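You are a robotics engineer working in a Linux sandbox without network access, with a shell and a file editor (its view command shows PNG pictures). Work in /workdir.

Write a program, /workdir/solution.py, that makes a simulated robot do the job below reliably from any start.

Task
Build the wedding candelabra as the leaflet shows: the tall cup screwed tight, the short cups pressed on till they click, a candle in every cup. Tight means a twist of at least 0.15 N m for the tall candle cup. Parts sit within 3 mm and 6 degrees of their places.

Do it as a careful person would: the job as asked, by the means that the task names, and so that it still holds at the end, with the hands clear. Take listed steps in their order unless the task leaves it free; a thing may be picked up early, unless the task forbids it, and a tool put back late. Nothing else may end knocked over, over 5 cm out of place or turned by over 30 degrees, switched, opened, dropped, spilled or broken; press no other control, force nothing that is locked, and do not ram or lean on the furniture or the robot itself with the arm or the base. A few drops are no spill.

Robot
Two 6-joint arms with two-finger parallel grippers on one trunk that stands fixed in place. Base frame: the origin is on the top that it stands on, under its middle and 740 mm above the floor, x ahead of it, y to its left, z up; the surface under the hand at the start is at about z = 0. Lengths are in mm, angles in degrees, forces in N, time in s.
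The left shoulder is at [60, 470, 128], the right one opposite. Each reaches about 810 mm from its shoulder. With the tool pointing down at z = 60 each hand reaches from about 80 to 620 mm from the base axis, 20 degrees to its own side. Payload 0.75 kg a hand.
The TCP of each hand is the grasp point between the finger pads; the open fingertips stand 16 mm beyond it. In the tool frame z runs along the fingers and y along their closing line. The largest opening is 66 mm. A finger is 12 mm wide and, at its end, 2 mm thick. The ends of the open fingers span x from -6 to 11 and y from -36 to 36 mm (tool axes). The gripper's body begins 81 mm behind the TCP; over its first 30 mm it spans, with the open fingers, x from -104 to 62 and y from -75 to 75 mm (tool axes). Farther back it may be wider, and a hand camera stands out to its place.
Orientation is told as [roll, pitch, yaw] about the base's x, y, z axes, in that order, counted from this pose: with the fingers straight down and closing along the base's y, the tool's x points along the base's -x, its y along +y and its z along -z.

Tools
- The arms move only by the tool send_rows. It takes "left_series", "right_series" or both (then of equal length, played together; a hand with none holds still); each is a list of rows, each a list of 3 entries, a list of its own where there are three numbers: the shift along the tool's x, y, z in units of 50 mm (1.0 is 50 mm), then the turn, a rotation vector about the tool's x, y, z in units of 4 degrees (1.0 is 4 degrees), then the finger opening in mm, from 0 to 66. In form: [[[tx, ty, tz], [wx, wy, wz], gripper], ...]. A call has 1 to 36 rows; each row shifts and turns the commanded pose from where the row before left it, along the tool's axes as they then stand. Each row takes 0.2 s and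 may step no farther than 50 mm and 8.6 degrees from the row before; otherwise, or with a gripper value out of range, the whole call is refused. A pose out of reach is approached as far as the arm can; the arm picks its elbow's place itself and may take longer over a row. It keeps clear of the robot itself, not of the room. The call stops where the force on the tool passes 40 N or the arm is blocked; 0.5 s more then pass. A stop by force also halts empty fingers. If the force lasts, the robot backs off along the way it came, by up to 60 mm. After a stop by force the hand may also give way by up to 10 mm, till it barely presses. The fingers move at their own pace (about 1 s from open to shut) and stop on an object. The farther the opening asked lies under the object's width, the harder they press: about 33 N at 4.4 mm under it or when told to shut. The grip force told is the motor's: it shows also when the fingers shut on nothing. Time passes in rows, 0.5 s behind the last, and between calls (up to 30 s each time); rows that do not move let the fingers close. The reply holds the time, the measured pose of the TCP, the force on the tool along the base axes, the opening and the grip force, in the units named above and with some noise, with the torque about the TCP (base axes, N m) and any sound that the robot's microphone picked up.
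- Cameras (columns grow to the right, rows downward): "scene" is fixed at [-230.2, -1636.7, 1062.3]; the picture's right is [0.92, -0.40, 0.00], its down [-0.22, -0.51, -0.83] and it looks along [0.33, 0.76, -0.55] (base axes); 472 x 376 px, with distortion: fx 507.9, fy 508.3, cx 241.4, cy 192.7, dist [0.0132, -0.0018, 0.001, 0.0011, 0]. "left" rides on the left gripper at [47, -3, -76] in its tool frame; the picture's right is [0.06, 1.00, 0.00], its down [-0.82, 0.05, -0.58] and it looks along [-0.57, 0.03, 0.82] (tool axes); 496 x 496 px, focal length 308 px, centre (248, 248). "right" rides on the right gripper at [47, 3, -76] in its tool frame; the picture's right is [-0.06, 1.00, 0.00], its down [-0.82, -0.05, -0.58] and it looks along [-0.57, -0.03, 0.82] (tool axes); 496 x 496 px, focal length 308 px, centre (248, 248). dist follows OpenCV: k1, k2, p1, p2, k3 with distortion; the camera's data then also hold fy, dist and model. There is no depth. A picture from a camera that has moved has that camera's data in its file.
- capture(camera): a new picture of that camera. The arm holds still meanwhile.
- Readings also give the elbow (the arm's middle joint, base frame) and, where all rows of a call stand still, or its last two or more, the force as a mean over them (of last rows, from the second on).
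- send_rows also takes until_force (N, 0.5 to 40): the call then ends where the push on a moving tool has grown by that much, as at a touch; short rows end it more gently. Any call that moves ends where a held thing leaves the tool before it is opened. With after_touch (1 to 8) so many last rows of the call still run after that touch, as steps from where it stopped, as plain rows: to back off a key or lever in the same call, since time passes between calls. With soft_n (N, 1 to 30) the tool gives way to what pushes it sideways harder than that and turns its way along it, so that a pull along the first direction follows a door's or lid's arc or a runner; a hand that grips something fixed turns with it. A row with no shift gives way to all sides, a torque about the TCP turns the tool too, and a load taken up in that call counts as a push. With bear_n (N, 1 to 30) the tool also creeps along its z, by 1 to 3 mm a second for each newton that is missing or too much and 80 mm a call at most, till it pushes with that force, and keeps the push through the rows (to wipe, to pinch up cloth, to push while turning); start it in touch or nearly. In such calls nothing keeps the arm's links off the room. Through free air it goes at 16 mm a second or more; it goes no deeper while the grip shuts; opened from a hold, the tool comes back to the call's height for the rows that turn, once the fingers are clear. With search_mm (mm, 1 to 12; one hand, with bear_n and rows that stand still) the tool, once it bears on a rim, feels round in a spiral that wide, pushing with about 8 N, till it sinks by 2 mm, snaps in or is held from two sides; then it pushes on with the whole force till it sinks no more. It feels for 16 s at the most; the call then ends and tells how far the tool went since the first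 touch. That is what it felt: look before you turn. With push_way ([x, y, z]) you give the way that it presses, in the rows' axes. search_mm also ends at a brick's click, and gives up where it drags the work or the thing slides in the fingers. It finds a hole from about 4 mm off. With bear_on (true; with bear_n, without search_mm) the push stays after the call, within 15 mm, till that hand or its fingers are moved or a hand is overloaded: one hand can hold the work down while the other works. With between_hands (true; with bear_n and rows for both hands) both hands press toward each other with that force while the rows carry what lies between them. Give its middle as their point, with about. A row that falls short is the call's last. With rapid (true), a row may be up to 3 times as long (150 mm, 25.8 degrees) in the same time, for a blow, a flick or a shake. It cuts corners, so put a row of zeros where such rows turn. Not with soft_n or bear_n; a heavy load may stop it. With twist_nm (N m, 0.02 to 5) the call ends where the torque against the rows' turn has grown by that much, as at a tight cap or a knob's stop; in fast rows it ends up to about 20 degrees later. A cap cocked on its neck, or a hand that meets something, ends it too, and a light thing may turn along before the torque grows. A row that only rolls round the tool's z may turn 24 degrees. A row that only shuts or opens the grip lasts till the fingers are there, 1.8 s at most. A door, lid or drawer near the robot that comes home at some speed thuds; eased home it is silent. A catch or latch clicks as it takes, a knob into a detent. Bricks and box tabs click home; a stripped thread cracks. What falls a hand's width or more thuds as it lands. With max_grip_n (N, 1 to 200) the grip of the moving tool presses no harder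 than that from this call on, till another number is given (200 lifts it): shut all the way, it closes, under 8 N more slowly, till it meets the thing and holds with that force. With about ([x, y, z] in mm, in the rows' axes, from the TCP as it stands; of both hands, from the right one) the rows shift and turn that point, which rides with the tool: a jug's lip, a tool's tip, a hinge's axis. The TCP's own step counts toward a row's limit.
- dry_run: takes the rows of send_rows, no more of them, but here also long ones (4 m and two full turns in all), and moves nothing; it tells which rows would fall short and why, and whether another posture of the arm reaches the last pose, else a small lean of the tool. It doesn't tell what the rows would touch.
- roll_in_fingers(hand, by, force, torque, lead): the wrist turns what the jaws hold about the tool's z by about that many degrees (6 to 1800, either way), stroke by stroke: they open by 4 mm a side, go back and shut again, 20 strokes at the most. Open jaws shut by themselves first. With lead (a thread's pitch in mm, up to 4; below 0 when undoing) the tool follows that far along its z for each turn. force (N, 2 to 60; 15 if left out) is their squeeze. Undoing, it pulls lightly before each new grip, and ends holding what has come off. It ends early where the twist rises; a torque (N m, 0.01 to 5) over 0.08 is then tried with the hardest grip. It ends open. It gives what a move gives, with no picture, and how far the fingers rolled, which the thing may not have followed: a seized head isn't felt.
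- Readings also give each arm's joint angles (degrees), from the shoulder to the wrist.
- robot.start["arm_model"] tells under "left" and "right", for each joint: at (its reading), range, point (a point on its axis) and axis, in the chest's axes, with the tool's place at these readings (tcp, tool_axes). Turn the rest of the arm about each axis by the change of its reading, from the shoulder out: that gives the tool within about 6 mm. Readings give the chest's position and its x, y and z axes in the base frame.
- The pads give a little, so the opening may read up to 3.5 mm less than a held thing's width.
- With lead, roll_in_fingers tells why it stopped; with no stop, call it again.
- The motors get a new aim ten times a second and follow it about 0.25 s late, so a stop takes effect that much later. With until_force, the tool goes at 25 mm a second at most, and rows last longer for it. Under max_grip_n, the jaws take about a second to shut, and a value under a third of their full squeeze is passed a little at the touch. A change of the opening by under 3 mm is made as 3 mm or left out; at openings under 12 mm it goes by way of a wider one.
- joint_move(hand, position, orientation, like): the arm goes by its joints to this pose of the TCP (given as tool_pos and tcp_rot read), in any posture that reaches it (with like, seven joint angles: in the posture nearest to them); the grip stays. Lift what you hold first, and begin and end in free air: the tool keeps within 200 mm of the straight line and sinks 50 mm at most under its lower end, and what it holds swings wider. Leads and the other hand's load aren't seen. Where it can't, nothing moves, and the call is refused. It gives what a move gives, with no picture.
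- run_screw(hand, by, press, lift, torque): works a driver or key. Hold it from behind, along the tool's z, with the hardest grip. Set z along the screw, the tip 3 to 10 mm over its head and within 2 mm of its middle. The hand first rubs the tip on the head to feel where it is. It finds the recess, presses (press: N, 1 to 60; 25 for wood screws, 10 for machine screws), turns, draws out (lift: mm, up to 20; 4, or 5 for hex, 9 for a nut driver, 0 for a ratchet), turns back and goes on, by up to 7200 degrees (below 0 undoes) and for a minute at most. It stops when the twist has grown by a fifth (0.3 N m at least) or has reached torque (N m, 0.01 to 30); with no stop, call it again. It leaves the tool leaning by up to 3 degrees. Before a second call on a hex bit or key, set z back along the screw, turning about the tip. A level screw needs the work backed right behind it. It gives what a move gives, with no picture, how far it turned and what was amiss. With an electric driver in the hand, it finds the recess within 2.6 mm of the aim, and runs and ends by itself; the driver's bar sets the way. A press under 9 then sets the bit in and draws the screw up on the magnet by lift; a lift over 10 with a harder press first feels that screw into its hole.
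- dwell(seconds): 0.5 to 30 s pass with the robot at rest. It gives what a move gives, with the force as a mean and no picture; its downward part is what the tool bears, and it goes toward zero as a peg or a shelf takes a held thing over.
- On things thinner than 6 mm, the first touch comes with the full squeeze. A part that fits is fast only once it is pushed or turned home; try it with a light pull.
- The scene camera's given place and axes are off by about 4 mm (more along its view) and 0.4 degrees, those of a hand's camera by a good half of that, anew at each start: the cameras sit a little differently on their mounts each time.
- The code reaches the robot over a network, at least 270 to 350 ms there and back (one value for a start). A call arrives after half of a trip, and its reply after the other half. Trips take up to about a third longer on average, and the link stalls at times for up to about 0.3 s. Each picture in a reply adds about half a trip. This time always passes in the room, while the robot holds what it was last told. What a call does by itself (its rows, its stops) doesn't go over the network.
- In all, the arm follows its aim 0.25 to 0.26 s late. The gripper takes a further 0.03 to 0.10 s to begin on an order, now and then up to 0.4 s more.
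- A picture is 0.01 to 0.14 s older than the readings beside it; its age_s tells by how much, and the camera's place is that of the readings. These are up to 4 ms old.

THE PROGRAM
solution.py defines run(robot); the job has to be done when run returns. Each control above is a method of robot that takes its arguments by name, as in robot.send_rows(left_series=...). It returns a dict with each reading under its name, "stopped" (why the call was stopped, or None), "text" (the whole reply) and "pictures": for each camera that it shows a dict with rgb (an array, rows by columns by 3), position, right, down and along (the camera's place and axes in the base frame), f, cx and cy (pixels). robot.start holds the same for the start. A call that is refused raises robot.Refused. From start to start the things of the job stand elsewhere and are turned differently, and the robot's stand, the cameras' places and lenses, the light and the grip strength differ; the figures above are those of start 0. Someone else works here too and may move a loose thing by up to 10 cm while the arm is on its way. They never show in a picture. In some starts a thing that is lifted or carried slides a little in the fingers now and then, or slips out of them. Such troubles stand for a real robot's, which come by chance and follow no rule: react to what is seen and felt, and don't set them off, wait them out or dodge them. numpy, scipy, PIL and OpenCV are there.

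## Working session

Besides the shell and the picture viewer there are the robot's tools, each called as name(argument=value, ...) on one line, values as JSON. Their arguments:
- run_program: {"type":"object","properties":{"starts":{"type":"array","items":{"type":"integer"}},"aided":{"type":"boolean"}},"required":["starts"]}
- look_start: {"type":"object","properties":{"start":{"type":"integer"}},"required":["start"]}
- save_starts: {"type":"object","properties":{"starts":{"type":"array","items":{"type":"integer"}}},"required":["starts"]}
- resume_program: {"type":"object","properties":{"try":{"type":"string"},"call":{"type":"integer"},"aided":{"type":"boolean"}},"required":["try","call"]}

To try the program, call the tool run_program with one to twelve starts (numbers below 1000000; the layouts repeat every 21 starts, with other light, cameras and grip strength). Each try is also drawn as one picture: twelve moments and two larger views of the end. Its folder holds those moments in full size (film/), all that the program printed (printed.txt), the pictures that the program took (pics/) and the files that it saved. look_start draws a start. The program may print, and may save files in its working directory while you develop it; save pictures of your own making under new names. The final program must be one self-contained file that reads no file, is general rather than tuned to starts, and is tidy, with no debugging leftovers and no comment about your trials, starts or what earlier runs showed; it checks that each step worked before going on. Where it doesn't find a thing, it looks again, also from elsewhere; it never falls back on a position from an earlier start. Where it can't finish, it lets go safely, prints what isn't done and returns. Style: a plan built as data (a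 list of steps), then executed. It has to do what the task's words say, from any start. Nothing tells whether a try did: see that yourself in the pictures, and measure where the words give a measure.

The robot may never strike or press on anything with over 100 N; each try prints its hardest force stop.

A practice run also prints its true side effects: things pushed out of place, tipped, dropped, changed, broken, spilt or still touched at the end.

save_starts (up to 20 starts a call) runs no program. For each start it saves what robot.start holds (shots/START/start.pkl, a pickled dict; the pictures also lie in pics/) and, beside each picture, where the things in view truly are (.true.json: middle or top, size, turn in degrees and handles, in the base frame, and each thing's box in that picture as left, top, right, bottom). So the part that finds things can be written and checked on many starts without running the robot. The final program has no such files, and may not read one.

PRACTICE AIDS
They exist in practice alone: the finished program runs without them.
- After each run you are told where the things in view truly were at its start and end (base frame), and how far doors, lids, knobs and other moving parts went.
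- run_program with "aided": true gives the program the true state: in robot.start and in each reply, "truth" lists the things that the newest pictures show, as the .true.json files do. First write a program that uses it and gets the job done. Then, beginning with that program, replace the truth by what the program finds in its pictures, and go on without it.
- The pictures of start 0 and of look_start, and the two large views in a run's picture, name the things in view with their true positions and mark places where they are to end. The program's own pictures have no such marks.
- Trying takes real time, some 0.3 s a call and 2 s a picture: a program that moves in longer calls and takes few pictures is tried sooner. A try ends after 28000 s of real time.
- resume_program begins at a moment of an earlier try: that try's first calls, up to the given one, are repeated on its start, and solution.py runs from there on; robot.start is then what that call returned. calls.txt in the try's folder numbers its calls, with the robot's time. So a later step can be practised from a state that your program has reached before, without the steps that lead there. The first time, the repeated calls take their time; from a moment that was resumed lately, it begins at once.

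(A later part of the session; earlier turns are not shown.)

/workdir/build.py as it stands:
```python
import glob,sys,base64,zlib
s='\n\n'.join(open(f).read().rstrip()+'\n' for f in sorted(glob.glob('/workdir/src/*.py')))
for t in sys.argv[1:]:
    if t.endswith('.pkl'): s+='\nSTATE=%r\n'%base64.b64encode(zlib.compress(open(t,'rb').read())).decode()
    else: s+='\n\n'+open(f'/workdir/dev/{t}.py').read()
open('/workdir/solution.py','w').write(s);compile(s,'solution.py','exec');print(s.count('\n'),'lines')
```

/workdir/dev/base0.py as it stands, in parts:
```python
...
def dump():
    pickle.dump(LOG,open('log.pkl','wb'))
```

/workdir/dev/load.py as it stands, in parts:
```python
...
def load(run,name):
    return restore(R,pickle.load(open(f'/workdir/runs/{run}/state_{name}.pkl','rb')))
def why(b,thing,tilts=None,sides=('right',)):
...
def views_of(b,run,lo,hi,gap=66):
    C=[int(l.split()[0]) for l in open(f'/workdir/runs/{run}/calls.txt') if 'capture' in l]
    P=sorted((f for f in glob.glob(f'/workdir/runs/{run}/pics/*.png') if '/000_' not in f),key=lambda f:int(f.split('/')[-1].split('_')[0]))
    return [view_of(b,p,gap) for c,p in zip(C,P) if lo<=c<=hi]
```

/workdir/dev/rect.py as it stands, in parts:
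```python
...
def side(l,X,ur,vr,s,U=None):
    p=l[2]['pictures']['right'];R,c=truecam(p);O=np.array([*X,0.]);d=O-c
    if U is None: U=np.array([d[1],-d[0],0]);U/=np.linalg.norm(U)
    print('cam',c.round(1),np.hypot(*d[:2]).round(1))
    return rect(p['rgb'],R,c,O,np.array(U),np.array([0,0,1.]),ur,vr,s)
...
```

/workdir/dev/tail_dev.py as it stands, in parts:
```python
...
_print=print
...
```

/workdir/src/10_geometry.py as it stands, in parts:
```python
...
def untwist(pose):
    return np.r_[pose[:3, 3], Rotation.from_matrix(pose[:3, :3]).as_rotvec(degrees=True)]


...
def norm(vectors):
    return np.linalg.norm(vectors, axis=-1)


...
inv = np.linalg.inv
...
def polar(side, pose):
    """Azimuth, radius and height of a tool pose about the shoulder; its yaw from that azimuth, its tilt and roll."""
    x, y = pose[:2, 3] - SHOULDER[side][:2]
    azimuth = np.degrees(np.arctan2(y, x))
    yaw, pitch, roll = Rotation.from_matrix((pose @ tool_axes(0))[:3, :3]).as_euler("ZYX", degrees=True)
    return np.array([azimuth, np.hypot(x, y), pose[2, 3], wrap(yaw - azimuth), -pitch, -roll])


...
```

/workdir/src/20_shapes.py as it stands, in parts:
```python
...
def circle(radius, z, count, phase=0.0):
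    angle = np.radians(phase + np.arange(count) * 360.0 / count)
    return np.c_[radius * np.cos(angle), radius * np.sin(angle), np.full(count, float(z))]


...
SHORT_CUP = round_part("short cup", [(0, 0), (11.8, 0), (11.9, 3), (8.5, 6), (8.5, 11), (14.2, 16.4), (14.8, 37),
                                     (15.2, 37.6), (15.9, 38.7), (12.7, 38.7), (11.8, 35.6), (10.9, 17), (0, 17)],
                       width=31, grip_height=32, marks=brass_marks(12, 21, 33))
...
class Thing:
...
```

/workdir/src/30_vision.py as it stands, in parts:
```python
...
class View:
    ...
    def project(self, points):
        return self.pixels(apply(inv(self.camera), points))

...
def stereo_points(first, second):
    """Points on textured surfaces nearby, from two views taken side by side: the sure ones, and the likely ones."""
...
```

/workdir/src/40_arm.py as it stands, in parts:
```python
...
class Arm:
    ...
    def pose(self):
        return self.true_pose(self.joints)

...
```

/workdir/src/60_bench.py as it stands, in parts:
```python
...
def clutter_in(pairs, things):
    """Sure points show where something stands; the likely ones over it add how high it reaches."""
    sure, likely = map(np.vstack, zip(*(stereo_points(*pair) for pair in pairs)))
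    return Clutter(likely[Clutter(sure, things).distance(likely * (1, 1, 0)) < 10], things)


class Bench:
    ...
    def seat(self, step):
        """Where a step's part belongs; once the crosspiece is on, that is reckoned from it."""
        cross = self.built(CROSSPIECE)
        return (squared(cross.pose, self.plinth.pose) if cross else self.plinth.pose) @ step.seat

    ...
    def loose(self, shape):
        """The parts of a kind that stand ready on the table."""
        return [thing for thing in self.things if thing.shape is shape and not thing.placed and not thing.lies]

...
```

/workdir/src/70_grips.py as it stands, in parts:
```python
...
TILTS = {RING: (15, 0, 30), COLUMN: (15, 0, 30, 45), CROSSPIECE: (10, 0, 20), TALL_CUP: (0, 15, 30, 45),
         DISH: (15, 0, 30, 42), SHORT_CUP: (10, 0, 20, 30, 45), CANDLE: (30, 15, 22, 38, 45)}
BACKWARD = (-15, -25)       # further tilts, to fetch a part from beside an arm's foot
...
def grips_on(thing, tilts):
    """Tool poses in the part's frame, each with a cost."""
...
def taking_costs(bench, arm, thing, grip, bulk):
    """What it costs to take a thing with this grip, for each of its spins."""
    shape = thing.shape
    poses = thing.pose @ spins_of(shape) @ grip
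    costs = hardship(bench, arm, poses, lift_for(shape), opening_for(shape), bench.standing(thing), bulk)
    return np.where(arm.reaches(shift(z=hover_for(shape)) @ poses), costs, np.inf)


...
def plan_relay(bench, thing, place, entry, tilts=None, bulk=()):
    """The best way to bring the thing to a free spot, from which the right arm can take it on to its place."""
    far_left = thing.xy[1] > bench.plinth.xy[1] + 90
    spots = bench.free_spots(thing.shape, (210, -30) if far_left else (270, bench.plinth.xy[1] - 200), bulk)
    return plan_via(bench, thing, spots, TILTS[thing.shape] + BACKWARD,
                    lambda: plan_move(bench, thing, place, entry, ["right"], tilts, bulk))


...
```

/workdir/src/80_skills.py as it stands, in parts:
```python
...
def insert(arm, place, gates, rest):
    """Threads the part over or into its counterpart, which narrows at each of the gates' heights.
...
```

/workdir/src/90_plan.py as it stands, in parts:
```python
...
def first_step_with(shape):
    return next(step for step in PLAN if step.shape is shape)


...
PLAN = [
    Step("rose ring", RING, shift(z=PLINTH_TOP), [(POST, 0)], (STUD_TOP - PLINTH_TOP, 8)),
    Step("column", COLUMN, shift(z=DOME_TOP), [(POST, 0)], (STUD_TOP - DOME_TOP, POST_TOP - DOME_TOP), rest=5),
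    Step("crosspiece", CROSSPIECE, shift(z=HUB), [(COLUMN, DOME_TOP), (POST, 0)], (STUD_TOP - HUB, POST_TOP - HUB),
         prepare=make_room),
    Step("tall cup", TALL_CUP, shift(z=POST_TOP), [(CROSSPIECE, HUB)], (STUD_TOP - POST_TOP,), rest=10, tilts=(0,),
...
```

run_program(starts=[62,96,97,99,100,101,105,107,109,110,111,137])

```text
start 62: the program ran to its end; ended at 1954 s after 1183 calls; force stops 0; side effects: none; picture: runs/043_start62/film.png
truly, at the start (base frame, mm): marble plinth middle [360.0, -130.0, 58.0], turned -90.0 degrees; rose ring middle [455.0, -315.0, 19.0], turned -90.0 degrees; candelabra column middle [433.0, -469.0, 28.0], turned -123.0 degrees; candelabra crosspiece middle [260.0, -324.0, 18.0], turned -64.0 degrees; drip dish middle [143.0, -30.0, 7.0], turned -114.0 degrees; drip dish middle [245.0, -33.0, 7.0], turned 89.0 degrees; drip dish middle [601.0, 159.0, 7.0], turned 23.0 degrees; drip dish middle [329.0, 170.0, 7.0], turned 109.0 degrees; dinner candle middle [445.0, 45.0, 63.0], turned -90.0 degrees; dinner candle middle [445.0, 95.0, 63.0], turned -90.0 degrees; dinner candle middle [445.0, 145.0, 63.0], turned -90.0 degrees; dinner candle middle [445.0, 195.0, 63.0], turned -90.0 degrees; tall candle cup middle [289.0, -529.0, 30.0], turned 78.0 degrees; short candle cup middle [230.0, -131.0, 20.0], turned 123.0 degrees; short candle cup middle [313.0, 13.0, 20.0], turned 28.0 degrees; short candle cup middle [112.0, -148.0, 20.0], turned 122.0 degrees
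truly, at the end (base frame, mm): marble plinth middle [360.0, -133.0, 58.0], turned -91.0 degrees; rose ring middle [361.0, -133.0, 43.0], turned -91.0 degrees; candelabra column middle [360.0, -132.0, 62.0], turned -53.0 degrees; candelabra crosspiece middle [360.0, -132.0, 108.0], turned -91.0 degrees; drip dish middle [444.0, -133.0, 118.0], turned -154.0 degrees; drip dish middle [361.0, -47.0, 118.0], turned 67.0 degrees; drip dish middle [275.0, -131.0, 118.0], turned 1.0 degrees; drip dish middle [359.0, -217.0, 118.0], turned 90.0 degrees; dinner candle middle [274.0, -131.0, 189.0], turned -111.0 degrees; dinner candle middle [359.0, -218.0, 189.0], turned -160.0 degrees; dinner candle middle [359.0, -132.0, 198.0], turned -161.0 degrees; dinner candle middle [361.0, -48.0, 189.0], turned -111.0 degrees; dinner candle middle [444.0, -133.0, 189.0], turned -172.0 degrees; tall candle cup middle [360.0, -133.0, 135.0], turned 125.0 degrees; short candle cup middle [445.0, -134.0, 136.0], turned 103.0 degrees; short candle cup middle [275.0, -131.0, 136.0], turned 90.0 degrees

start 96: the program ran to its end; ended at 1895 s after 1172 calls; force stops 0; side effects: none; picture: runs/043_start96/film.png
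truly, at the start (base frame, mm): marble plinth middle [334.0, -128.0, 58.0], turned -92.0 degrees; rose ring middle [455.0, -315.0, 19.0], turned -90.0 degrees; candelabra column middle [309.0, -503.0, 28.0], turned 49.0 degrees; candelabra crosspiece middle [273.0, -319.0, 18.0], turned -47.0 degrees; drip dish middle [264.0, 105.0, 7.0], turned -21.0 degrees; drip dish middle [131.0, -7.0, 7.0], turned 145.0 degrees; drip dish middle [552.0, 168.0, 7.0], turned 33.0 degrees; drip dish middle [292.0, 217.0, 7.0], turned 39.0 degrees; dinner candle middle [445.0, -5.0, 63.0], turned -90.0 degrees; dinner candle middle [445.0, 45.0, 63.0], turned -90.0 degrees; dinner candle middle [445.0, 95.0, 63.0], turned -90.0 degrees; dinner candle middle [445.0, 145.0, 63.0], turned -90.0 degrees; dinner candle middle [445.0, 195.0, 63.0], turned -90.0 degrees; short candle cup middle [218.0, -35.0, 20.0], turned -113.0 degrees; short candle cup middle [302.0, 18.0, 20.0], turned 93.0 degrees; short candle cup middle [204.0, -106.0, 20.0], turned 79.0 degrees
truly, at the end (base frame, mm): marble plinth middle [333.0, -132.0, 58.0], turned -94.0 degrees; rose ring middle [335.0, -132.0, 43.0], turned -95.0 degrees; candelabra column middle [334.0, -132.0, 62.0], turned 115.0 degrees; candelabra crosspiece middle [333.0, -132.0, 108.0], turned -4.0 degrees; drip dish middle [328.0, -217.0, 118.0], turned -45.0 degrees; drip dish middle [339.0, -47.0, 118.0], turned 111.0 degrees; drip dish middle [247.0, -126.0, 118.0], turned 70.0 degrees; drip dish middle [417.0, -138.0, 118.0], turned -15.0 degrees; dinner candle middle [418.0, -138.0, 189.0], turned -104.0 degrees; dinner candle middle [339.0, -47.0, 189.0], turned -105.0 degrees; dinner candle middle [333.0, -132.0, 198.0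], turned -113.0 degrees; dinner candle middle [248.0, -126.0, 189.0], turned -124.0 degrees; dinner candle middle [326.0, -216.0, 189.0], turned -173.0 degrees; tall candle cup middle [333.0, -132.0, 135.0], turned -91.0 degrees; short candle cup middle [248.0, -126.0, 136.0], turned 164.0 degrees; short candle cup middle [339.0, -47.0, 136.0], turned 100.0 degrees

start 97: the program ran to its end; ended at 1899 s after 1219 calls; force stops 0; side effects: none; picture: runs/043_start97/film.png
truly, at the start (base frame, mm): marble plinth middle [360.0, -130.0, 58.0], turned -90.0 degrees; rose ring middle [455.0, -315.0, 19.0], turned -90.0 degrees; candelabra column middle [250.0, -21.0, 28.0], turned -169.0 degrees; candelabra crosspiece middle [283.0, -317.0, 18.0], turned -42.0 degrees; drip dish middle [239.0, 61.0, 7.0], turned 44.0 degrees; drip dish middle [240.0, 200.0, 7.0], turned -113.0 degrees; drip dish middle [352.0, 101.0, 7.0], turned 29.0 degrees; drip dish middle [479.0, -99.0, 7.0], turned -15.0 degrees; dinner candle middle [451.0, -5.0, 63.0], turned -99.0 degrees; dinner candle middle [459.0, 44.0, 63.0], turned -99.0 degrees; dinner candle middle [467.0, 93.0, 63.0], turned -99.0 degrees; dinner candle middle [476.0, 143.0, 63.0], turned -99.0 degrees; dinner candle middle [484.0, 192.0, 63.0], turned -99.0 degrees; tall candle cup middle [351.0, -533.0, 30.0], turned 130.0 degrees; short candle cup middle [330.0, -17.0, 20.0], turned -4.0 degrees; short candle cup middle [380.0, -20.0, 20.0], turned -174.0 degrees
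truly, at the end (base frame, mm): marble plinth middle [361.0, -131.0, 58.0], turned -90.0 degrees; rose ring middle [362.0, -130.0, 43.0], turned -91.0 degrees; candelabra column middle [360.0, -130.0, 62.0], turned 141.0 degrees; candelabra crosspiece middle [361.0, -130.0, 108.0], turned 0.0 degrees; drip dish middle [361.0, -46.0, 118.0], turned 24.0 degrees; drip dish middle [276.0, -130.0, 118.0], turned -143.0 degrees; drip dish middle [362.0, -216.0, 118.0], turned 19.0 degrees; drip dish middle [447.0, -130.0, 118.0], turned -30.0 degrees; dinner candle middle [362.0, -46.0, 189.0], turned -110.0 degrees; dinner candle middle [447.0, -131.0, 189.0], turned -140.0 degrees; dinner candle middle [277.0, -130.0, 189.0], turned -131.0 degrees; dinner candle middle [362.0, -216.0, 189.0], turned -174.0 degrees; dinner candle middle [361.0, -130.0, 198.0], turned -161.0 degrees; tall candle cup middle [361.0, -131.0, 135.0], turned 36.0 degrees; short candle cup middle [362.0, -45.0, 136.0], turned -13.0 degrees; short candle cup middle [446.0, -131.0, 136.0], turned -175.0 degrees

start 99: the program ran to its end; ended at 2013 s after 1181 calls; force stops 0; side effects: none; picture: runs/043_start99/film.png
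truly, at the start (base frame, mm): marble plinth middle [353.0, -116.0, 58.0], turned -88.0 degrees; rose ring middle [455.0, -315.0, 19.0], turned -90.0 degrees; candelabra column middle [440.0, -437.0, 28.0], turned 9.0 degrees; candelabra crosspiece middle [266.0, -325.0, 18.0], turned -43.0 degrees; drip dish middle [199.0, 142.0, 7.0], turned -140.0 degrees; drip dish middle [159.0, -3.0, 7.0], turned 28.0 degrees; drip dish middle [178.0, -102.0, 7.0], turned -6.0 degrees; drip dish middle [554.0, 162.0, 7.0], turned 103.0 degrees; dinner candle middle [445.0, -5.0, 63.0], turned -90.0 degrees; dinner candle middle [445.0, 45.0, 63.0], turned -90.0 degrees; dinner candle middle [445.0, 95.0, 63.0], turned -90.0 degrees; dinner candle middle [445.0, 145.0, 63.0], turned -90.0 degrees; dinner candle middle [445.0, 195.0, 63.0], turned -90.0 degrees; tall candle cup middle [379.0, -501.0, 30.0], turned 114.0 degrees; short candle cup middle [292.0, 34.0, 20.0], turned 80.0 degrees; short candle cup middle [477.0, -176.0, 20.0], turned 136.0 degrees
truly, at the end (base frame, mm): marble plinth middle [354.0, -117.0, 58.0], turned -89.0 degrees; rose ring middle [354.0, -115.0, 43.0], turned -89.0 degrees; candelabra column middle [354.0, -117.0, 62.0], turned 80.0 degrees; candelabra crosspiece middle [355.0, -116.0, 108.0], turned 1.0 degrees; drip dish middle [356.0, -201.0, 118.0], turned -170.0 degrees; drip dish middle [440.0, -115.0, 118.0], turned -9.0 degrees; drip dish middle [354.0, -31.0, 118.0], turned -16.0 degrees; drip dish middle [270.0, -117.0, 118.0], turned 136.0 degrees; dinner candle middle [269.0, -117.0, 189.0], turned -99.0 degrees; dinner candle middle [354.0, -116.0, 198.0], turned -99.0 degrees; dinner candle middle [356.0, -202.0, 189.0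], turned -79.0 degrees; dinner candle middle [354.0, -31.0, 189.0], turned -108.0 degrees; dinner candle middle [440.0, -115.0, 189.0], turned -139.0 degrees; tall candle cup middle [354.0, -117.0, 135.0], turned 94.0 degrees; short candle cup middle [356.0, -201.0, 136.0], turned 112.0 degrees; short candle cup middle [440.0, -115.0, 136.0], turned 147.0 degrees

start 100: the program ran to its end; ended at 2119 s after 1270 calls; force stops 0; side effects: none; picture: runs/043_start100/film.png
truly, at the start (base frame, mm): marble plinth middle [349.0, -121.0, 58.0], turned -86.0 degrees; rose ring middle [455.0, -315.0, 19.0], turned -90.0 degrees; candelabra column middle [467.0, -529.0, 28.0], turned 106.0 degrees; candelabra crosspiece middle [263.0, -304.0, 18.0], turned -20.0 degrees; drip dish middle [158.0, -77.0, 7.0], turned -119.0 degrees; drip dish middle [139.0, 222.0, 7.0], turned -110.0 degrees; drip dish middle [581.0, 176.0, 7.0], turned -66.0 degrees; drip dish middle [252.0, 50.0, 7.0], turned 118.0 degrees; dinner candle middle [418.0, 22.0, 63.0], turned -68.0 degrees; dinner candle middle [400.0, 68.0, 63.0], turned -68.0 degrees; dinner candle middle [382.0, 115.0, 63.0], turned -68.0 degrees; dinner candle middle [363.0, 161.0, 63.0], turned -68.0 degrees; dinner candle middle [345.0, 208.0, 63.0], turned -68.0 degrees; tall candle cup middle [258.0, -497.0, 30.0], turned 45.0 degrees; short candle cup middle [232.0, -139.0, 20.0], turned 40.0 degrees; short candle cup middle [484.0, -134.0, 20.0], turned -115.0 degrees
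truly, at the end (base frame, mm): marble plinth middle [350.0, -122.0, 58.0], turned -90.0 degrees; rose ring middle [351.0, -121.0, 43.0], turned -91.0 degrees; candelabra column middle [351.0, -122.0, 62.0], turned 179.0 degrees; candelabra crosspiece middle [350.0, -121.0, 108.0], turned 0.0 degrees; drip dish middle [350.0, -36.0, 118.0], turned -136.0 degrees; drip dish middle [351.0, -206.0, 118.0], turned -141.0 degrees; drip dish middle [265.0, -122.0, 118.0], turned -89.0 degrees; drip dish middle [436.0, -120.0, 118.0], turned 89.0 degrees; dinner candle middle [265.0, -122.0, 189.0], turned -96.0 degrees; dinner candle middle [351.0, -207.0, 189.0], turned -135.0 degrees; dinner candle middle [350.0, -121.0, 198.0], turned -128.0 degrees; dinner candle middle [351.0, -36.0, 189.0], turned -88.0 degrees; dinner candle middle [436.0, -121.0, 189.0], turned -159.0 degrees; tall candle cup middle [350.0, -122.0, 135.0], turned -81.0 degrees; short candle cup middle [351.0, -206.0, 136.0], turned 34.0 degrees; short candle cup middle [350.0, -36.0, 136.0], turned -93.0 degrees

start 101: the program ran to its end; ended at 1877 s after 1189 calls; force stops 0; side effects: none; picture: runs/043_start101/film.png
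truly, at the start (base frame, mm): marble plinth middle [378.0, -120.0, 58.0], turned -87.0 degrees; rose ring middle [445.0, -312.0, 19.0], turned -91.0 degrees; candelabra column middle [191.0, -476.0, 28.0], turned 98.0 degrees; candelabra crosspiece middle [235.0, -310.0, 18.0], turned -71.0 degrees; drip dish middle [239.0, 64.0, 7.0], turned -91.0 degrees; drip dish middle [56.0, 152.0, 7.0], turned 116.0 degrees; drip dish middle [317.0, 4.0, 7.0], turned 156.0 degrees; drip dish middle [336.0, 104.0, 7.0], turned 102.0 degrees; dinner candle middle [432.0, -5.0, 63.0], turned -86.0 degrees; dinner candle middle [428.0, 45.0, 63.0], turned -86.0 degrees; dinner candle middle [424.0, 95.0, 63.0], turned -86.0 degrees; dinner candle middle [420.0, 145.0, 63.0], turned -86.0 degrees; dinner candle middle [417.0, 195.0, 63.0], turned -86.0 degrees; tall candle cup middle [325.0, -518.0, 30.0], turned -113.0 degrees; short candle cup middle [131.0, 4.0, 20.0], turned 78.0 degrees; short candle cup middle [254.0, -82.0, 20.0], turned 127.0 degrees
truly, at the end (base frame, mm): marble plinth middle [379.0, -124.0, 58.0], turned -89.0 degrees; rose ring middle [378.0, -122.0, 43.0], turned -90.0 degrees; candelabra column middle [380.0, -123.0, 62.0], turned -139.0 degrees; candelabra crosspiece middle [378.0, -124.0, 108.0], turned -89.0 degrees; drip dish middle [463.0, -123.0, 118.0], turned -151.0 degrees; drip dish middle [380.0, -209.0, 118.0], turned 58.0 degrees; drip dish middle [294.0, -125.0, 118.0], turned -132.0 degrees; drip dish middle [377.0, -38.0, 118.0], turned 93.0 degrees; dinner candle middle [294.0, -125.0, 189.0], turned -53.0 degrees; dinner candle middle [379.0, -124.0, 198.0], turned -121.0 degrees; dinner candle middle [380.0, -210.0,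 189.0], turned -86.0 degrees; dinner candle middle [376.0, -39.0, 189.0], turned -106.0 degrees; dinner candle middle [463.0, -122.0, 189.0], turned -170.0 degrees; tall candle cup middle [379.0, -124.0, 135.0], turned -74.0 degrees; short candle cup middle [293.0, -125.0, 136.0], turned 60.0 degrees; short candle cup middle [377.0, -39.0, 136.0], turned 109.0 degrees
near candle: the candle is not seen in the fingers
near candle: the candle is not seen in the fingers

start 105: the program ran to its end; ended at 1756 s after 930 calls; force stops 0; side effects: none; picture: runs/043_start105/film.png
truly, at the start (base frame, mm): marble plinth middle [360.0, -330.0, 58.0], turned -90.0 degrees; rose ring middle [455.0, -515.0, 19.0], turned -90.0 degrees; candelabra column middle [386.0, -714.0, 28.0], turned -175.0 degrees; candelabra crosspiece middle [266.0, -525.0, 18.0], turned -42.0 degrees; drip dish middle [326.0, -215.0, 7.0], turned -122.0 degrees; drip dish middle [236.0, -39.0, 7.0], turned 98.0 degrees; drip dish middle [335.0, -96.0, 7.0], turned -129.0 degrees; drip dish middle [187.0, -331.0, 7.0], turned 112.0 degrees; dinner candle middle [445.0, -205.0, 63.0], turned -90.0 degrees; dinner candle middle [445.0, -155.0, 63.0], turned -90.0 degrees; dinner candle middle [445.0, -105.0, 63.0], turned -90.0 degrees; dinner candle middle [445.0, -55.0, 63.0], turned -90.0 degrees; dinner candle middle [445.0, -5.0, 63.0], turned -90.0 degrees; tall candle cup middle [72.0, -632.0, 30.0], turned 158.0 degrees; short candle cup middle [136.0, -176.0, 20.0], turned -161.0 degrees; short candle cup middle [483.0, -268.0, 20.0], turned -6.0 degrees
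truly, at the end (base frame, mm): marble plinth middle [359.0, -330.0, 58.0], turned -91.0 degrees; rose ring middle [361.0, -330.0, 43.0], turned -91.0 degrees; candelabra column middle [360.0, -331.0, 62.0], turned -116.0 degrees; candelabra crosspiece middle [360.0, -331.0, 108.0], turned -1.0 degrees; drip dish middle [445.0, -332.0, 118.0], turned -154.0 degrees; drip dish middle [275.0, -329.0, 118.0], turned 85.0 degrees; drip dish middle [358.0, -415.0, 118.0], turned -129.0 degrees; drip dish middle [360.0, -246.0, 118.0], turned 101.0 degrees; dinner candle middle [222.0, -55.0, 55.0], turned -130.0 degrees; dinner candle middle [149.0, -7.0, 55.0], turned -70.0 degrees; dinner candle middle [444.0, -105.0, 63.0], turned -90.0 degrees; dinner candle middle [444.0, -55.0, 63.0], turned -90.0 degrees; dinner candle middle [445.0, -5.0, 63.0], turned -90.0 degrees; tall candle cup middle [359.0, -330.0, 135.0], turned -124.0 degrees; short candle cup middle [361.0, -246.0, 136.0], turned 150.0 degrees; short candle cup middle [483.0, -268.0, 20.0], turned -6.0 degrees
column: the column is not where it was
near short cup: no hand can bring a short cup to its place
near short cup: no hand can bring a short cup to its place
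near short cup: no hand can bring a short cup to its place
near short cup: no hand can bring a short cup to its place
near short cup: no hand can bring a short cup to its place
near short cup: no hand can bring a short cup to its place
near short cup: no hand can bring a short cup to its place
Giving up: the near short cup cannot be put in its place. Not done: near short cup, far candle, left candle, middle candle, right candle, near candle.

start 107: the program ran to its end; ended at 1820 s after 1140 calls; force stops 0; side effects: none; picture: runs/043_start107/film.png
truly, at the start (base frame, mm): marble plinth middle [361.0, -117.0, 58.0], turned -91.0 degrees; rose ring middle [447.0, -305.0, 19.0], turned -90.0 degrees; candelabra crosspiece middle [234.0, -333.0, 18.0], turned -14.0 degrees; drip dish middle [143.0, -21.0, 7.0], turned -138.0 degrees; drip dish middle [162.0, 118.0, 7.0], turned -74.0 degrees; drip dish middle [230.0, -125.0, 7.0], turned -10.0 degrees; drip dish middle [358.0, 191.0, 7.0], turned -90.0 degrees; dinner candle middle [476.0, -3.0, 63.0], turned -90.0 degrees; dinner candle middle [476.0, 47.0, 63.0], turned -90.0 degrees; dinner candle middle [476.0, 97.0, 63.0], turned -90.0 degrees; dinner candle middle [475.0, 147.0, 63.0], turned -90.0 degrees; dinner candle middle [475.0, 197.0, 63.0], turned -90.0 degrees; tall candle cup middle [338.0, -531.0, 30.0], turned 150.0 degrees; short candle cup middle [215.0, -53.0, 20.0], turned -179.0 degrees; short candle cup middle [489.0, -147.0, 20.0], turned -26.0 degrees; short candle cup middle [94.0, 91.0, 20.0], turned -87.0 degrees
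truly, at the end (base frame, mm): marble plinth middle [362.0, -119.0, 58.0], turned -93.0 degrees; rose ring middle [364.0, -118.0, 43.0], turned -93.0 degrees; candelabra column middle [363.0, -118.0, 62.0], turned 151.0 degrees; candelabra crosspiece middle [362.0, -119.0, 108.0], turned -3.0 degrees; drip dish middle [358.0, -203.0, 118.0], turned 169.0 degrees; drip dish middle [367.0, -33.0, 118.0], turned -87.0 degrees; drip dish middle [447.0, -123.0, 118.0], turned -2.0 degrees; drip dish middle [277.0, -114.0, 118.0], turned -144.0 degrees; dinner candle middle [448.0, -123.0, 189.0], turned -93.0 degrees; dinner candle middle [363.0, -119.0, 198.0], turned -107.0 degrees; dinner candle middle [277.0, -114.0, 189.0], turned -123.0 degrees; dinner candle middle [358.0, -204.0, 189.0], turned -164.0 degrees; dinner candle middle [367.0, -34.0, 189.0], turned -121.0 degrees; tall candle cup middle [362.0, -119.0, 135.0], turned -177.0 degrees; short candle cup middle [277.0, -114.0, 136.0], turned -129.0 degrees; short candle cup middle [367.0, -34.0, 136.0], turned -51.0 degrees

start 109: the program ran to its end; ended at 1936 s after 1180 calls; force stops 0; side effects: none; picture: runs/043_start109/film.png
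truly, at the start (base frame, mm): marble plinth middle [360.0, -130.0, 58.0], turned -90.0 degrees; rose ring middle [455.0, -315.0, 19.0], turned -90.0 degrees; candelabra column middle [397.0, -509.0, 28.0], turned -35.0 degrees; candelabra crosspiece middle [276.0, -319.0, 18.0], turned -33.0 degrees; drip dish middle [324.0, -1.0, 7.0], turned 52.0 degrees; drip dish middle [209.0, -90.0, 7.0], turned -21.0 degrees; drip dish middle [558.0, 169.0, 7.0], turned 0.0 degrees; drip dish middle [144.0, 127.0, 7.0], turned 85.0 degrees; dinner candle middle [431.0, -3.0, 63.0], turned -88.0 degrees; dinner candle middle [430.0, 47.0, 63.0], turned -88.0 degrees; dinner candle middle [428.0, 97.0, 63.0], turned -88.0 degrees; dinner candle middle [427.0, 147.0, 63.0], turned -88.0 degrees; dinner candle middle [425.0, 197.0, 63.0], turned -88.0 degrees; tall candle cup middle [193.0, -541.0, 30.0], turned 100.0 degrees; short candle cup middle [136.0, -29.0, 20.0], turned 95.0 degrees; short candle cup middle [474.0, -158.0, 20.0], turned -59.0 degrees
truly, at the end (base frame, mm): marble plinth middle [360.0, -131.0, 58.0], turned -90.0 degrees; rose ring middle [361.0, -130.0, 43.0], turned -91.0 degrees; candelabra column middle [361.0, -130.0, 62.0], turned 44.0 degrees; candelabra crosspiece middle [361.0, -131.0, 108.0], turned 0.0 degrees; drip dish middle [276.0, -131.0, 118.0], turned 60.0 degrees; drip dish middle [361.0, -46.0, 118.0], turned 18.0 degrees; drip dish middle [360.0, -216.0, 118.0], turned -40.0 degrees; drip dish middle [446.0, -132.0, 118.0], turned 45.0 degrees; dinner candle middle [276.0, -130.0, 189.0], turned -100.0 degrees; dinner candle middle [361.0, -217.0, 189.0], turned -160.0 degrees; dinner candle middle [361.0, -131.0, 198.0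], turned -160.0 degrees; dinner candle middle [362.0, -46.0, 189.0], turned -99.0 degrees; dinner candle middle [446.0, -131.0, 189.0], turned -171.0 degrees; tall candle cup middle [360.0, -131.0, 135.0], turned 158.0 degrees; short candle cup middle [361.0, -46.0, 136.0], turned 70.0 degrees; short candle cup middle [446.0, -132.0, 136.0], turned -49.0 degrees

start 110: the program ran to its end; ended at 1876 s after 1204 calls; force stops 0; side effects: none; picture: runs/043_start110/film.png
truly, at the start (base frame, mm): marble plinth middle [343.0, -123.0, 58.0], turned -86.0 degrees; rose ring middle [455.0, -315.0, 19.0], turned -90.0 degrees; candelabra crosspiece middle [264.0, -318.0, 18.0], turned -40.0 degrees; drip dish middle [140.0, 128.0, 7.0], turned 138.0 degrees; drip dish middle [209.0, 1.0, 7.0], turned -85.0 degrees; drip dish middle [574.0, 180.0, 7.0], turned -55.0 degrees; drip dish middle [465.0, -91.0, 7.0], turned -30.0 degrees; dinner candle middle [442.0, 18.0, 63.0], turned -81.0 degrees; dinner candle middle [434.0, 67.0, 63.0], turned -81.0 degrees; dinner candle middle [426.0, 117.0, 63.0], turned -81.0 degrees; dinner candle middle [417.0, 166.0, 63.0], turned -81.0 degrees; dinner candle middle [409.0, 215.0, 63.0], turned -81.0 degrees; tall candle cup middle [352.0, -488.0, 30.0], turned -82.0 degrees; short candle cup middle [446.0, -163.0, 20.0], turned -169.0 degrees; short candle cup middle [238.0, -72.0, 20.0], turned 103.0 degrees; short candle cup middle [316.0, 121.0, 20.0], turned 136.0 degrees
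truly, at the end (base frame, mm): marble plinth middle [343.0, -123.0, 58.0], turned -87.0 degrees; rose ring middle [344.0, -122.0, 43.0], turned -88.0 degrees; candelabra column middle [343.0, -123.0, 62.0], turned -35.0 degrees; candelabra crosspiece middle [344.0, -124.0, 108.0], turned 3.0 degrees; drip dish middle [349.0, -209.0, 118.0], turned 111.0 degrees; drip dish middle [339.0, -38.0, 118.0], turned -103.0 degrees; drip dish middle [259.0, -129.0, 118.0], turned -70.0 degrees; drip dish middle [429.0, -119.0, 118.0], turned -36.0 degrees; dinner candle middle [429.0, -120.0, 189.0], turned -100.0 degrees; dinner candle middle [340.0, -39.0, 189.0], turned -107.0 degrees; dinner candle middle [344.0, -124.0, 198.0], turned -68.0 degrees; dinner candle middle [258.0, -128.0, 189.0], turned -137.0 degrees; dinner candle middle [349.0, -209.0, 189.0], turned -168.0 degrees; tall candle cup middle [343.0, -123.0, 135.0], turned -51.0 degrees; short candle cup middle [339.0, -39.0, 136.0], turned -126.0 degrees; short candle cup middle [348.0, -209.0, 136.0], turned 137.0 degrees

start 111: the program ran to its end; ended at 1727 s after 1075 calls; force stops 0; side effects: none; picture: runs/043_start111/film.png
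truly, at the start (base frame, mm): marble plinth middle [360.0, -230.0, 58.0], turned -90.0 degrees; rose ring middle [455.0, -415.0, 19.0], turned -90.0 degrees; candelabra column middle [123.0, -624.0, 28.0], turned 73.0 degrees; candelabra crosspiece middle [282.0, -418.0, 18.0], turned -47.0 degrees; drip dish middle [220.0, -216.0, 7.0], turned -96.0 degrees; drip dish middle [200.0, 119.0, 7.0], turned 92.0 degrees; drip dish middle [231.0, -94.0, 7.0], turned 17.0 degrees; drip dish middle [332.0, 50.0, 7.0], turned -136.0 degrees; dinner candle middle [476.0, -110.0, 63.0], turned -75.0 degrees; dinner candle middle [463.0, -62.0, 63.0], turned -75.0 degrees; dinner candle middle [451.0, -13.0, 63.0], turned -75.0 degrees; dinner candle middle [438.0, 35.0, 63.0], turned -75.0 degrees; dinner candle middle [425.0, 83.0, 63.0], turned -75.0 degrees; tall candle cup middle [384.0, -628.0, 30.0], turned -67.0 degrees; short candle cup middle [511.0, -535.0, 20.0], turned -153.0 degrees; short candle cup middle [203.0, 4.0, 20.0], turned -79.0 degrees
truly, at the end (base frame, mm): marble plinth middle [360.0, -231.0, 58.0], turned -91.0 degrees; rose ring middle [362.0, -231.0, 43.0], turned -91.0 degrees; candelabra column middle [360.0, -232.0, 62.0], turned -168.0 degrees; candelabra crosspiece middle [361.0, -231.0, 108.0], turned -1.0 degrees; drip dish middle [446.0, -233.0, 118.0], turned -129.0 degrees; drip dish middle [276.0, -229.0, 118.0], turned 61.0 degrees; drip dish middle [358.0, -316.0, 118.0], turned -4.0 degrees; drip dish middle [362.0, -146.0, 118.0], turned -147.0 degrees; dinner candle middle [446.0, -234.0, 189.0], turned -116.0 degrees; dinner candle middle [362.0, -146.0, 189.0], turned -89.0 degrees; dinner candle middle [360.0, -231.0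, 198.0], turned -87.0 degrees; dinner candle middle [359.0, -317.0, 189.0], turned -98.0 degrees; dinner candle middle [276.0, -230.0, 189.0], turned -88.0 degrees; tall candle cup middle [360.0, -231.0, 135.0], turned -21.0 degrees; short candle cup middle [359.0, -316.0, 136.0], turned -115.0 degrees; short candle cup middle [276.0, -229.0, 136.0], turned -99.0 degrees

start 137: the program ran to its end; ended at 2076 s after 1307 calls; force stops 0; side effects: none; picture: runs/043_start137/film.png
truly, at the start (base frame, mm): marble plinth middle [409.0, -133.0, 58.0], turned -92.0 degrees; rose ring middle [429.0, -298.0, 19.0], turned 94.0 degrees; candelabra column middle [224.0, -415.0, 28.0], turned 59.0 degrees; candelabra crosspiece middle [212.0, -235.0, 18.0], turned -79.0 degrees; drip dish middle [144.0, 20.0, 7.0], turned 59.0 degrees; drip dish middle [155.0, 122.0, 7.0], turned 12.0 degrees; drip dish middle [235.0, 122.0, 7.0], turned -4.0 degrees; drip dish middle [319.0, 213.0, 7.0], turned -162.0 degrees; dinner candle middle [460.0, -11.0, 63.0], turned -77.0 degrees; dinner candle middle [449.0, 38.0, 63.0], turned -77.0 degrees; dinner candle middle [438.0, 87.0, 63.0], turned -77.0 degrees; dinner candle middle [427.0, 135.0, 63.0], turned -77.0 degrees; dinner candle middle [417.0, 184.0, 63.0], turned -77.0 degrees; tall candle cup middle [342.0, -442.0, 30.0], turned 162.0 degrees; short candle cup middle [291.0, -84.0, 20.0], turned 34.0 degrees; short candle cup middle [88.0, -58.0, 20.0], turned 67.0 degrees
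truly, at the end (base frame, mm): marble plinth middle [408.0, -134.0, 58.0], turned -92.0 degrees; rose ring middle [409.0, -134.0, 43.0], turned 88.0 degrees; candelabra column middle [409.0, -134.0, 62.0], turned 84.0 degrees; candelabra crosspiece middle [409.0, -134.0, 108.0], turned -92.0 degrees; drip dish middle [494.0, -137.0, 118.0], turned 19.0 degrees; drip dish middle [413.0, -48.0, 118.0], turned 0.0 degrees; drip dish middle [406.0, -218.0, 118.0], turned -27.0 degrees; drip dish middle [324.0, -130.0, 118.0], turned 174.0 degrees; dinner candle middle [493.0, -137.0, 189.0], turned -91.0 degrees; dinner candle middle [323.0, -130.0, 189.0], turned -99.0 degrees; dinner candle middle [409.0, -134.0, 198.0], turned -101.0 degrees; dinner candle middle [405.0, -218.0, 189.0], turned -139.0 degrees; dinner candle middle [411.0, -49.0, 189.0], turned -110.0 degrees; tall candle cup middle [408.0, -134.0, 135.0], turned 172.0 degrees; short candle cup middle [494.0, -137.0, 136.0], turned 27.0 degrees; short candle cup middle [324.0, -130.0, 136.0], turned 115.0 degrees
right short cup: the short cup is not where it was
```

```bash
cd /workdir && python3 build.py tail_dev tail_all
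```

```text
2036 lines
```

run_program(starts=[105,101], aided=true)

```text
start 105: the program ran to its end; ended at 1666 s after 1030 calls; force stops 0; side effects: none; picture: runs/044_start105/film.png
truly, at the start (base frame, mm): marble plinth middle [360.0, -330.0, 58.0], turned -90.0 degrees; rose ring middle [455.0, -515.0, 19.0], turned -90.0 degrees; candelabra column middle [386.0, -714.0, 28.0], turned -175.0 degrees; candelabra crosspiece middle [266.0, -525.0, 18.0], turned -42.0 degrees; drip dish middle [326.0, -215.0, 7.0], turned -122.0 degrees; drip dish middle [236.0, -39.0, 7.0], turned 98.0 degrees; drip dish middle [335.0, -96.0, 7.0], turned -129.0 degrees; drip dish middle [187.0, -331.0, 7.0], turned 112.0 degrees; dinner candle middle [445.0, -205.0, 63.0], turned -90.0 degrees; dinner candle middle [445.0, -155.0, 63.0], turned -90.0 degrees; dinner candle middle [445.0, -105.0, 63.0], turned -90.0 degrees; dinner candle middle [445.0, -55.0, 63.0], turned -90.0 degrees; dinner candle middle [445.0, -5.0, 63.0], turned -90.0 degrees; tall candle cup middle [72.0, -632.0, 30.0], turned 158.0 degrees; short candle cup middle [136.0, -176.0, 20.0], turned -161.0 degrees; short candle cup middle [483.0, -268.0, 20.0], turned -6.0 degrees
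truly, at the end (base frame, mm): marble plinth middle [359.0, -331.0, 58.0], turned -91.0 degrees; rose ring middle [360.0, -331.0, 43.0], turned -90.0 degrees; candelabra column middle [359.0, -331.0, 62.0], turned -127.0 degrees; candelabra crosspiece middle [359.0, -331.0, 108.0], turned -1.0 degrees; drip dish middle [444.0, -332.0, 118.0], turned -164.0 degrees; drip dish middle [274.0, -330.0, 118.0], turned 86.0 degrees; drip dish middle [358.0, -416.0, 118.0], turned -130.0 degrees; drip dish middle [359.0, -246.0, 118.0], turned 100.0 degrees; dinner candle middle [273.0, -330.0, 189.0], turned 179.0 degrees; dinner candle middle [358.0, -416.0, 189.0], turned -161.0 degrees; dinner candle middle [358.0, -330.0, 198.0], turned -141.0 degrees; dinner candle middle [443.0, -332.0, 189.0], turned -151.0 degrees; dinner candle middle [360.0, -247.0, 189.0], turned -106.0 degrees; tall candle cup middle [359.0, -331.0, 135.0], turned -134.0 degrees; short candle cup middle [360.0, -246.0, 136.0], turned 158.0 degrees; short candle cup middle [358.0, -416.0, 136.0], turned -62.0 degrees

start 101: the program ran to its end; ended at 1905 s after 1188 calls; force stops 0; side effects: none; picture: runs/044_start101/film.png
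truly, at the start (base frame, mm): marble plinth middle [378.0, -120.0, 58.0], turned -87.0 degrees; rose ring middle [445.0, -312.0, 19.0], turned -91.0 degrees; candelabra column middle [191.0, -476.0, 28.0], turned 98.0 degrees; candelabra crosspiece middle [235.0, -310.0, 18.0], turned -71.0 degrees; drip dish middle [239.0, 64.0, 7.0], turned -91.0 degrees; drip dish middle [56.0, 152.0, 7.0], turned 116.0 degrees; drip dish middle [317.0, 4.0, 7.0], turned 156.0 degrees; drip dish middle [336.0, 104.0, 7.0], turned 102.0 degrees; dinner candle middle [432.0, -5.0, 63.0], turned -86.0 degrees; dinner candle middle [428.0, 45.0, 63.0], turned -86.0 degrees; dinner candle middle [424.0, 95.0, 63.0], turned -86.0 degrees; dinner candle middle [420.0, 145.0, 63.0], turned -86.0 degrees; dinner candle middle [417.0, 195.0, 63.0], turned -86.0 degrees; tall candle cup middle [325.0, -518.0, 30.0], turned -113.0 degrees; short candle cup middle [131.0, 4.0, 20.0], turned 78.0 degrees; short candle cup middle [254.0, -82.0, 20.0], turned 127.0 degrees
truly, at the end (base frame, mm): marble plinth middle [379.0, -121.0, 58.0], turned -88.0 degrees; rose ring middle [379.0, -119.0, 43.0], turned -88.0 degrees; candelabra column middle [380.0, -121.0, 62.0], turned 172.0 degrees; candelabra crosspiece middle [379.0, -121.0, 108.0], turned 3.0 degrees; drip dish middle [463.0, -118.0, 118.0], turned -149.0 degrees; drip dish middle [383.0, -205.0, 118.0], turned 62.0 degrees; drip dish middle [294.0, -124.0, 118.0], turned -128.0 degrees; drip dish middle [375.0, -36.0, 118.0], turned 105.0 degrees; dinner candle middle [293.0, -125.0, 189.0], turned -62.0 degrees; dinner candle middle [379.0, -121.0, 198.0], turned -122.0 degrees; dinner candle middle [382.0, -206.0, 189.0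], turned -83.0 degrees; dinner candle middle [375.0, -36.0, 189.0], turned -102.0 degrees; dinner candle middle [463.0, -117.0, 189.0], turned -174.0 degrees; tall candle cup middle [379.0, -121.0, 135.0], turned -73.0 degrees; short candle cup middle [294.0, -125.0, 136.0], turned 62.0 degrees; short candle cup middle [375.0, -36.0, 136.0], turned 118.0 degrees
crosspiece: the crosspiece is not where it was
```

```bash
cd /workdir && grep -E '^(STEP|>> take)' runs/044_start105/log.txt | cut -c1-150 | sed -n 5,32p; cat > dev/cup.py <<'E'
import sys
sys.path.insert(0,'/workdir/dev'); from load import *
from load import _print
run=sys.argv[1];xy=np.array(eval(sys.argv[2]))
for st in sys.argv[3:]:
    b=load(run,st);T=[t for t in b.things if norm(t.xy-xy)<15 and not t.placed]
    if not T: _print(st,'gone');continue
    t=T[0];step=first_step_with(t.shape);last=max(i for i,o in enumerate(PLAN) if o.shape is t.shape)
    bulk=[Thing(o.shape,b.seat(o)).bulk for o in PLAN[:last+1] if o not in b.mounted]
    for name,B in(('now',()),('later',bulk)):
        _print(st,name,[(a.side[0],round(polar(a.side,t.pose@g)[4]*0+tl),round(float(taking_costs(b,a,t,g,B).min()+c),1)) for a in b.arms.values() for tl in TILTS[t.shape]+BACKWARD for g,c in grips_on(t,(tl,)) if taking_costs(b,a,t,g,B).min()<np.inf])
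    m=plan_relay(b,t,b.seat(step),step.entry,step.tilts,bulk[:1] if st=='1' else ());_print('  relay',m and m.cost)
    H=(b.clutter.distances<0).sum(2)*5
_print(H[(500+250)//5:(610+250)//5:2,(-330+900)//5:(-190+900)//5:2])
E
python3 dev/cup.py 044_start105 "(483,-268)" 1 7 10
```

```text
STEP 2 crosspiece clock 346.4
>> take short cup right [ 478.1 -268.5   -0.0] [ 26.0 466.6  32.6  44.0  10.0   0.0] -> [-11.4 338.0  32.6   1.4  10.0   0.0] cost 3.0
>> take short cup right [ 469.7 -352.2   -0.0] [ 16.1 429.8  32.6   3.9  10.0   0.0] -> [ 57.0 296.9  32.6   3.0  10.0  -0.0] cost 1.6
>> take drip dish right [ 183.1 -330.9   -0.0] [ 48.5 189.3  18.0   1.5   0.0  -0.0] -> [ 16.4 195.3  18.0   3.6   0.0  -0.0] cost 0.5
>> take drip dish right [ 322.2 -215.2   -0.0] [ 44.4 368.8  18.0  25.6   0.0  -0.0] -> [ 80.1 375.1  18.0  -0.1   0.0  -0.0] cost 0.6
>> take crosspiece right [ 261.2 -524.4    0.0] [-14.8 211.7  17.6  18.1  10.0  -0.0] -> [ 25.5 330.7 107.6  19.3  10.0  -0.0] cost 0.2
STEP 3 tall cup clock 583.2
>> take tall cup right [  67.8 -631.6   -0.0] [-87.2 161.8  53.0  -2.8  -0.0   0.0] -> [ 25.2 327.4 157.0   4.7   0.0  -0.0] cost 0.0
STEP 4 far drip dish clock 822.9
>> take drip dish right [ 124.0 -104.0    0.0] [ 80.1 374.9  18.9  -0.1  15.0  -0.0] -> [ 20.0 406.8 129.9   9.3  15.0  -0.0] cost 0.0
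STEP 5 left drip dish clock 890.8
>> take drip dish right [ 244.0 -416.0    0.0] [ 16.4 195.1  18.9   3.6  15.0  -0.0] -> [ 37.1 373.9 129.9   2.1  15.0  -0.0] cost 0.0
STEP 6 right drip dish clock 947.4
>> take drip dish right [331.7 -95.9  -0.0] [ 54.0 465.7  18.9  -4.0  15.0  -0.0] -> [ 10.7 300.7 129.9  38.5  15.0   0.0] cost 0.5
STEP 7 near drip dish clock 1004.0
>> take drip dish right [233.2 -39.5  -0.0] [ 68.0 467.2  18.9 -18.0  15.0  -0.0] -> [ 33.8 255.0 129.9   5.5  15.0  -0.0] cost 0.2
STEP 8 far short cup clock 1076.8
>> take short cup right [152.8 -32.6   0.0] [ 78.0 450.5  32.6   2.0  10.0  -0.0] -> [ 19.9 406.9 148.6  -0.7  10.0   0.0] cost 1.6
STEP 9 left short cup clock 1140.9
>> take short cup right [ 132.1 -175.9    0.0] [ 76.3 306.3  32.6   3.7  10.0  -0.0] -> [ 37.1 373.9 148.6   2.1  10.0  -0.0] cost 1.6
STEP 10 right short cup clock 1204.5
>> take short cup right [ 388.0 -536.0    0.0] [-11.3 338.0  32.6  11.3  10.0  -0.0] -> [ 10.3 301.5 148.6  -1.1  10.0  -0.0] cost 1.6
STEP 11 near short cup clock 1270.2
>> take short cup right [ 220.0 -224.0    0.0] [ 57.0 297.0  32.0   3.0   0.0  -0.0] -> [ 33.6 255.2 148.0  -4.4   0.0  -0.0] cost 1.7
STEP 12 far candle clock 1336.1
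>> take candle right [441.9 -55.8   8.0] [ 47.5 566.3  83.9  32.5  15.0  -0.0] -> [ 19.9 406.8 208.6  -0.7  15.0  -0.0] cost 0.8
STEP 13 left candle clock 1401.5
>> take candle right [442.0  -6.0   8.0] [ 50.5 604.0  84.8  -0.5  30.0  -0.0] -> [ 37.1 373.5 209.4   2.1  30.0   0.0] cost 0.0
1 now [('r', 10, 1.3), ('r', 0, 4.0), ('r', 20, 1.1), ('r', 30, 3.3), ('r', -15, 3.4), ('r', -25, 2.8)]
1 later []
  relay 2.9707263460995694
7 gone
10 gone
[[  0   0   0   0   0   0   0   0   0   0   0   0   0   0]
 [  0   0   0   0   0   0   0   0   0   0   0   0   0   0]
 [  0   0   0   0   0   0   0  25  25  25  25  25  25  30]
 [  0   0   0   0   0   0   0  35  50  40  40  35  35  30]
 [  0   0   0   0   0   0  50  60  55  55  55  55  55  35]
 [ 60   0   0   0   0   0  90  65  65  65  60  60  60  60]
 [ 85  90  95  95  95  95  95  90  85  80  80  80  80  95]
 [105 100  95  95  95  95  95  95  95  95  95  95  95  95]
 [110 110 110 115 115 115 115 120 120 120 125 115 115 110]
 [115 115 125 125 125 130 130 130 130 130 130 130 130 140]
 [  0 115 145 140 140 140 140 140 145 145 145 150 150 150]]
```

```bash
cd /workdir && cat > dev/cup2.py <<'E'
import sys
sys.path.insert(0,'/workdir/dev'); from st import *
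from load import _print
b=load('044_start105','1');n=pickle.load(open('/workdir/runs/044_start105/state_survey.pkl','rb'))['calls']
V=views_of(b,'043_start105',0,n+6);P=[];i=0
while i<len(V)-1:
    a,c=V[i],V[i+1];d=inv(a.camera)@c.camera
    if a.arm is c.arm and 25<norm(d[:3,3])<55 and norm(untwist(d)[3:])<4: P.append((a,c));i+=2
    else: i+=1
s=load('044_start105','survey');b.clutter=clutter_in(P[:15],s.things);pickle.dump((b.clutter.points,[(p[0].arm.side,p[0].camera,stereo_points(*p)) for p in P[:15]]),open('/tmp/c105.pkl','wb'))
t=min(b.loose(SHORT_CUP),key=lambda t:norm(t.xy-(483,-268)));step=first_step_with(SHORT_CUP)
H=(b.clutter.distances<0).sum(2)*5;_print(len(P),t.xy);_print(H[(490+250)//5:(590+250)//5:2,(-330+900)//5:(-190+900)//5:2])
why(b,t,(10,20,-15))
bulk=[Thing(o.shape,b.seat(o)).bulk for o in PLAN[:12] if o not in b.mounted]
m=plan_relay(b,t,b.seat(step),step.entry,step.tilts,bulk[:1]);_print('relay',m and m.cost)
ims=[]
for k,p in enumerate(P[:15]):
    S=stereo_points(*p);K=[x[(abs(x[:,1]+270)<70)&(x[:,0]>495)&(x[:,0]<545)&(x[:,2]>20)] for x in S]
    if len(K[1])>15:
        _print(k,len(K[0]),len(K[1]));im=p[0].image[...,::-1].copy()
        for x,col in zip(K[::-1],((0,255,0),(0,0,255))):
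            for u in p[0].project(x): cv2.circle(im,(int(u[0]),int(u[1])),1,col,-1)
        ims.append((len(K[1]),im))
ims.sort(key=lambda x:-x[0]);cv2.imwrite('/workdir/view/strip.png',np.hstack([i for _,i in ims[:3]]))
E
python3 dev/cup2.py | cut -c1-260
```

```text
15 [ 478.1 -268.5]
[[  0   0   0   0   0   0   0   0   0   0   0   0   0   0]
 [  0   0   0   0  30   0   0   0  30   0   0   0   0   0]
 [  0   0   0   0   0   0  30  30  30  25   0   0   0   0]
 [  0   0   0   0   0   0  30  30  30  25  25  25  25  30]
 [  0   0   0   0   0   0  30  40  40  40  40  35  35  30]
 [  0   0   0   0   0   0  50  60  55  55  55  55  55  35]
 [ 70   0   0   0   0   0  90  80  80  70  70  70  65  60]
 [ 95  95  95  95  95 100  95  90  85  80  80  80  80  95]
 [100 100 105 110 100 100 100 100 100 100 100  95  95  95]
 [110 110 120 115 115 115 120 120 110 110 110 110 115 125]]
right tilt 10 -112:-0/9 -103:-0/9 -93:-0/9 -83:-0/8 -73:-0/9 -63:-2/13 -52:-2/16 -41:-0/7 -29:-0/1 -17:-1/-1 -5:-2/-2 7:-5/-5 19:-8/-8 31:-8/-8 42:-8/-8 53:-2/-2 64:-6/-6 75:-17/-17 85:-22/-22 94:-18/-18 104:-22/-22 113:-16/-16
right tilt 20 -111:-0/19 -102:-0/18 -94:-0/18 -85:-0/18 -75:-2/19 -64:-2/16 -52:-0/11 -38:-0/9 -23:-0/5 -7:-0/-0 10:-3/-3 25:-8/-8 40:-12/-12 54:-15/-15 65:-15/-15 76:-12/-12 86:-17/-17 95:-22/-22 103:-22/-22 112:-22/-22
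right tilt -15 -109:-11/-11 -99:-15/-15 -89:-15/-15 -80:-15/-15 -71:-15/-15 -63:-15/-15 -54:-11/-11 -46:-14/-14 -38:-14/-14 -29:-12/-12 -21:-8/-8 -12:-18/-3 -4:-18/-2 5:-18/3 13:-18/11 22:-18/16 30:-18/19 38:-18/16 47:-18/15 55:-18/14 64:-10/15 72:-5/17 81:-2/
relay None
2 267 398
5 5 47
6 161 234
7 26 32
12 6 22
13 75 89
```

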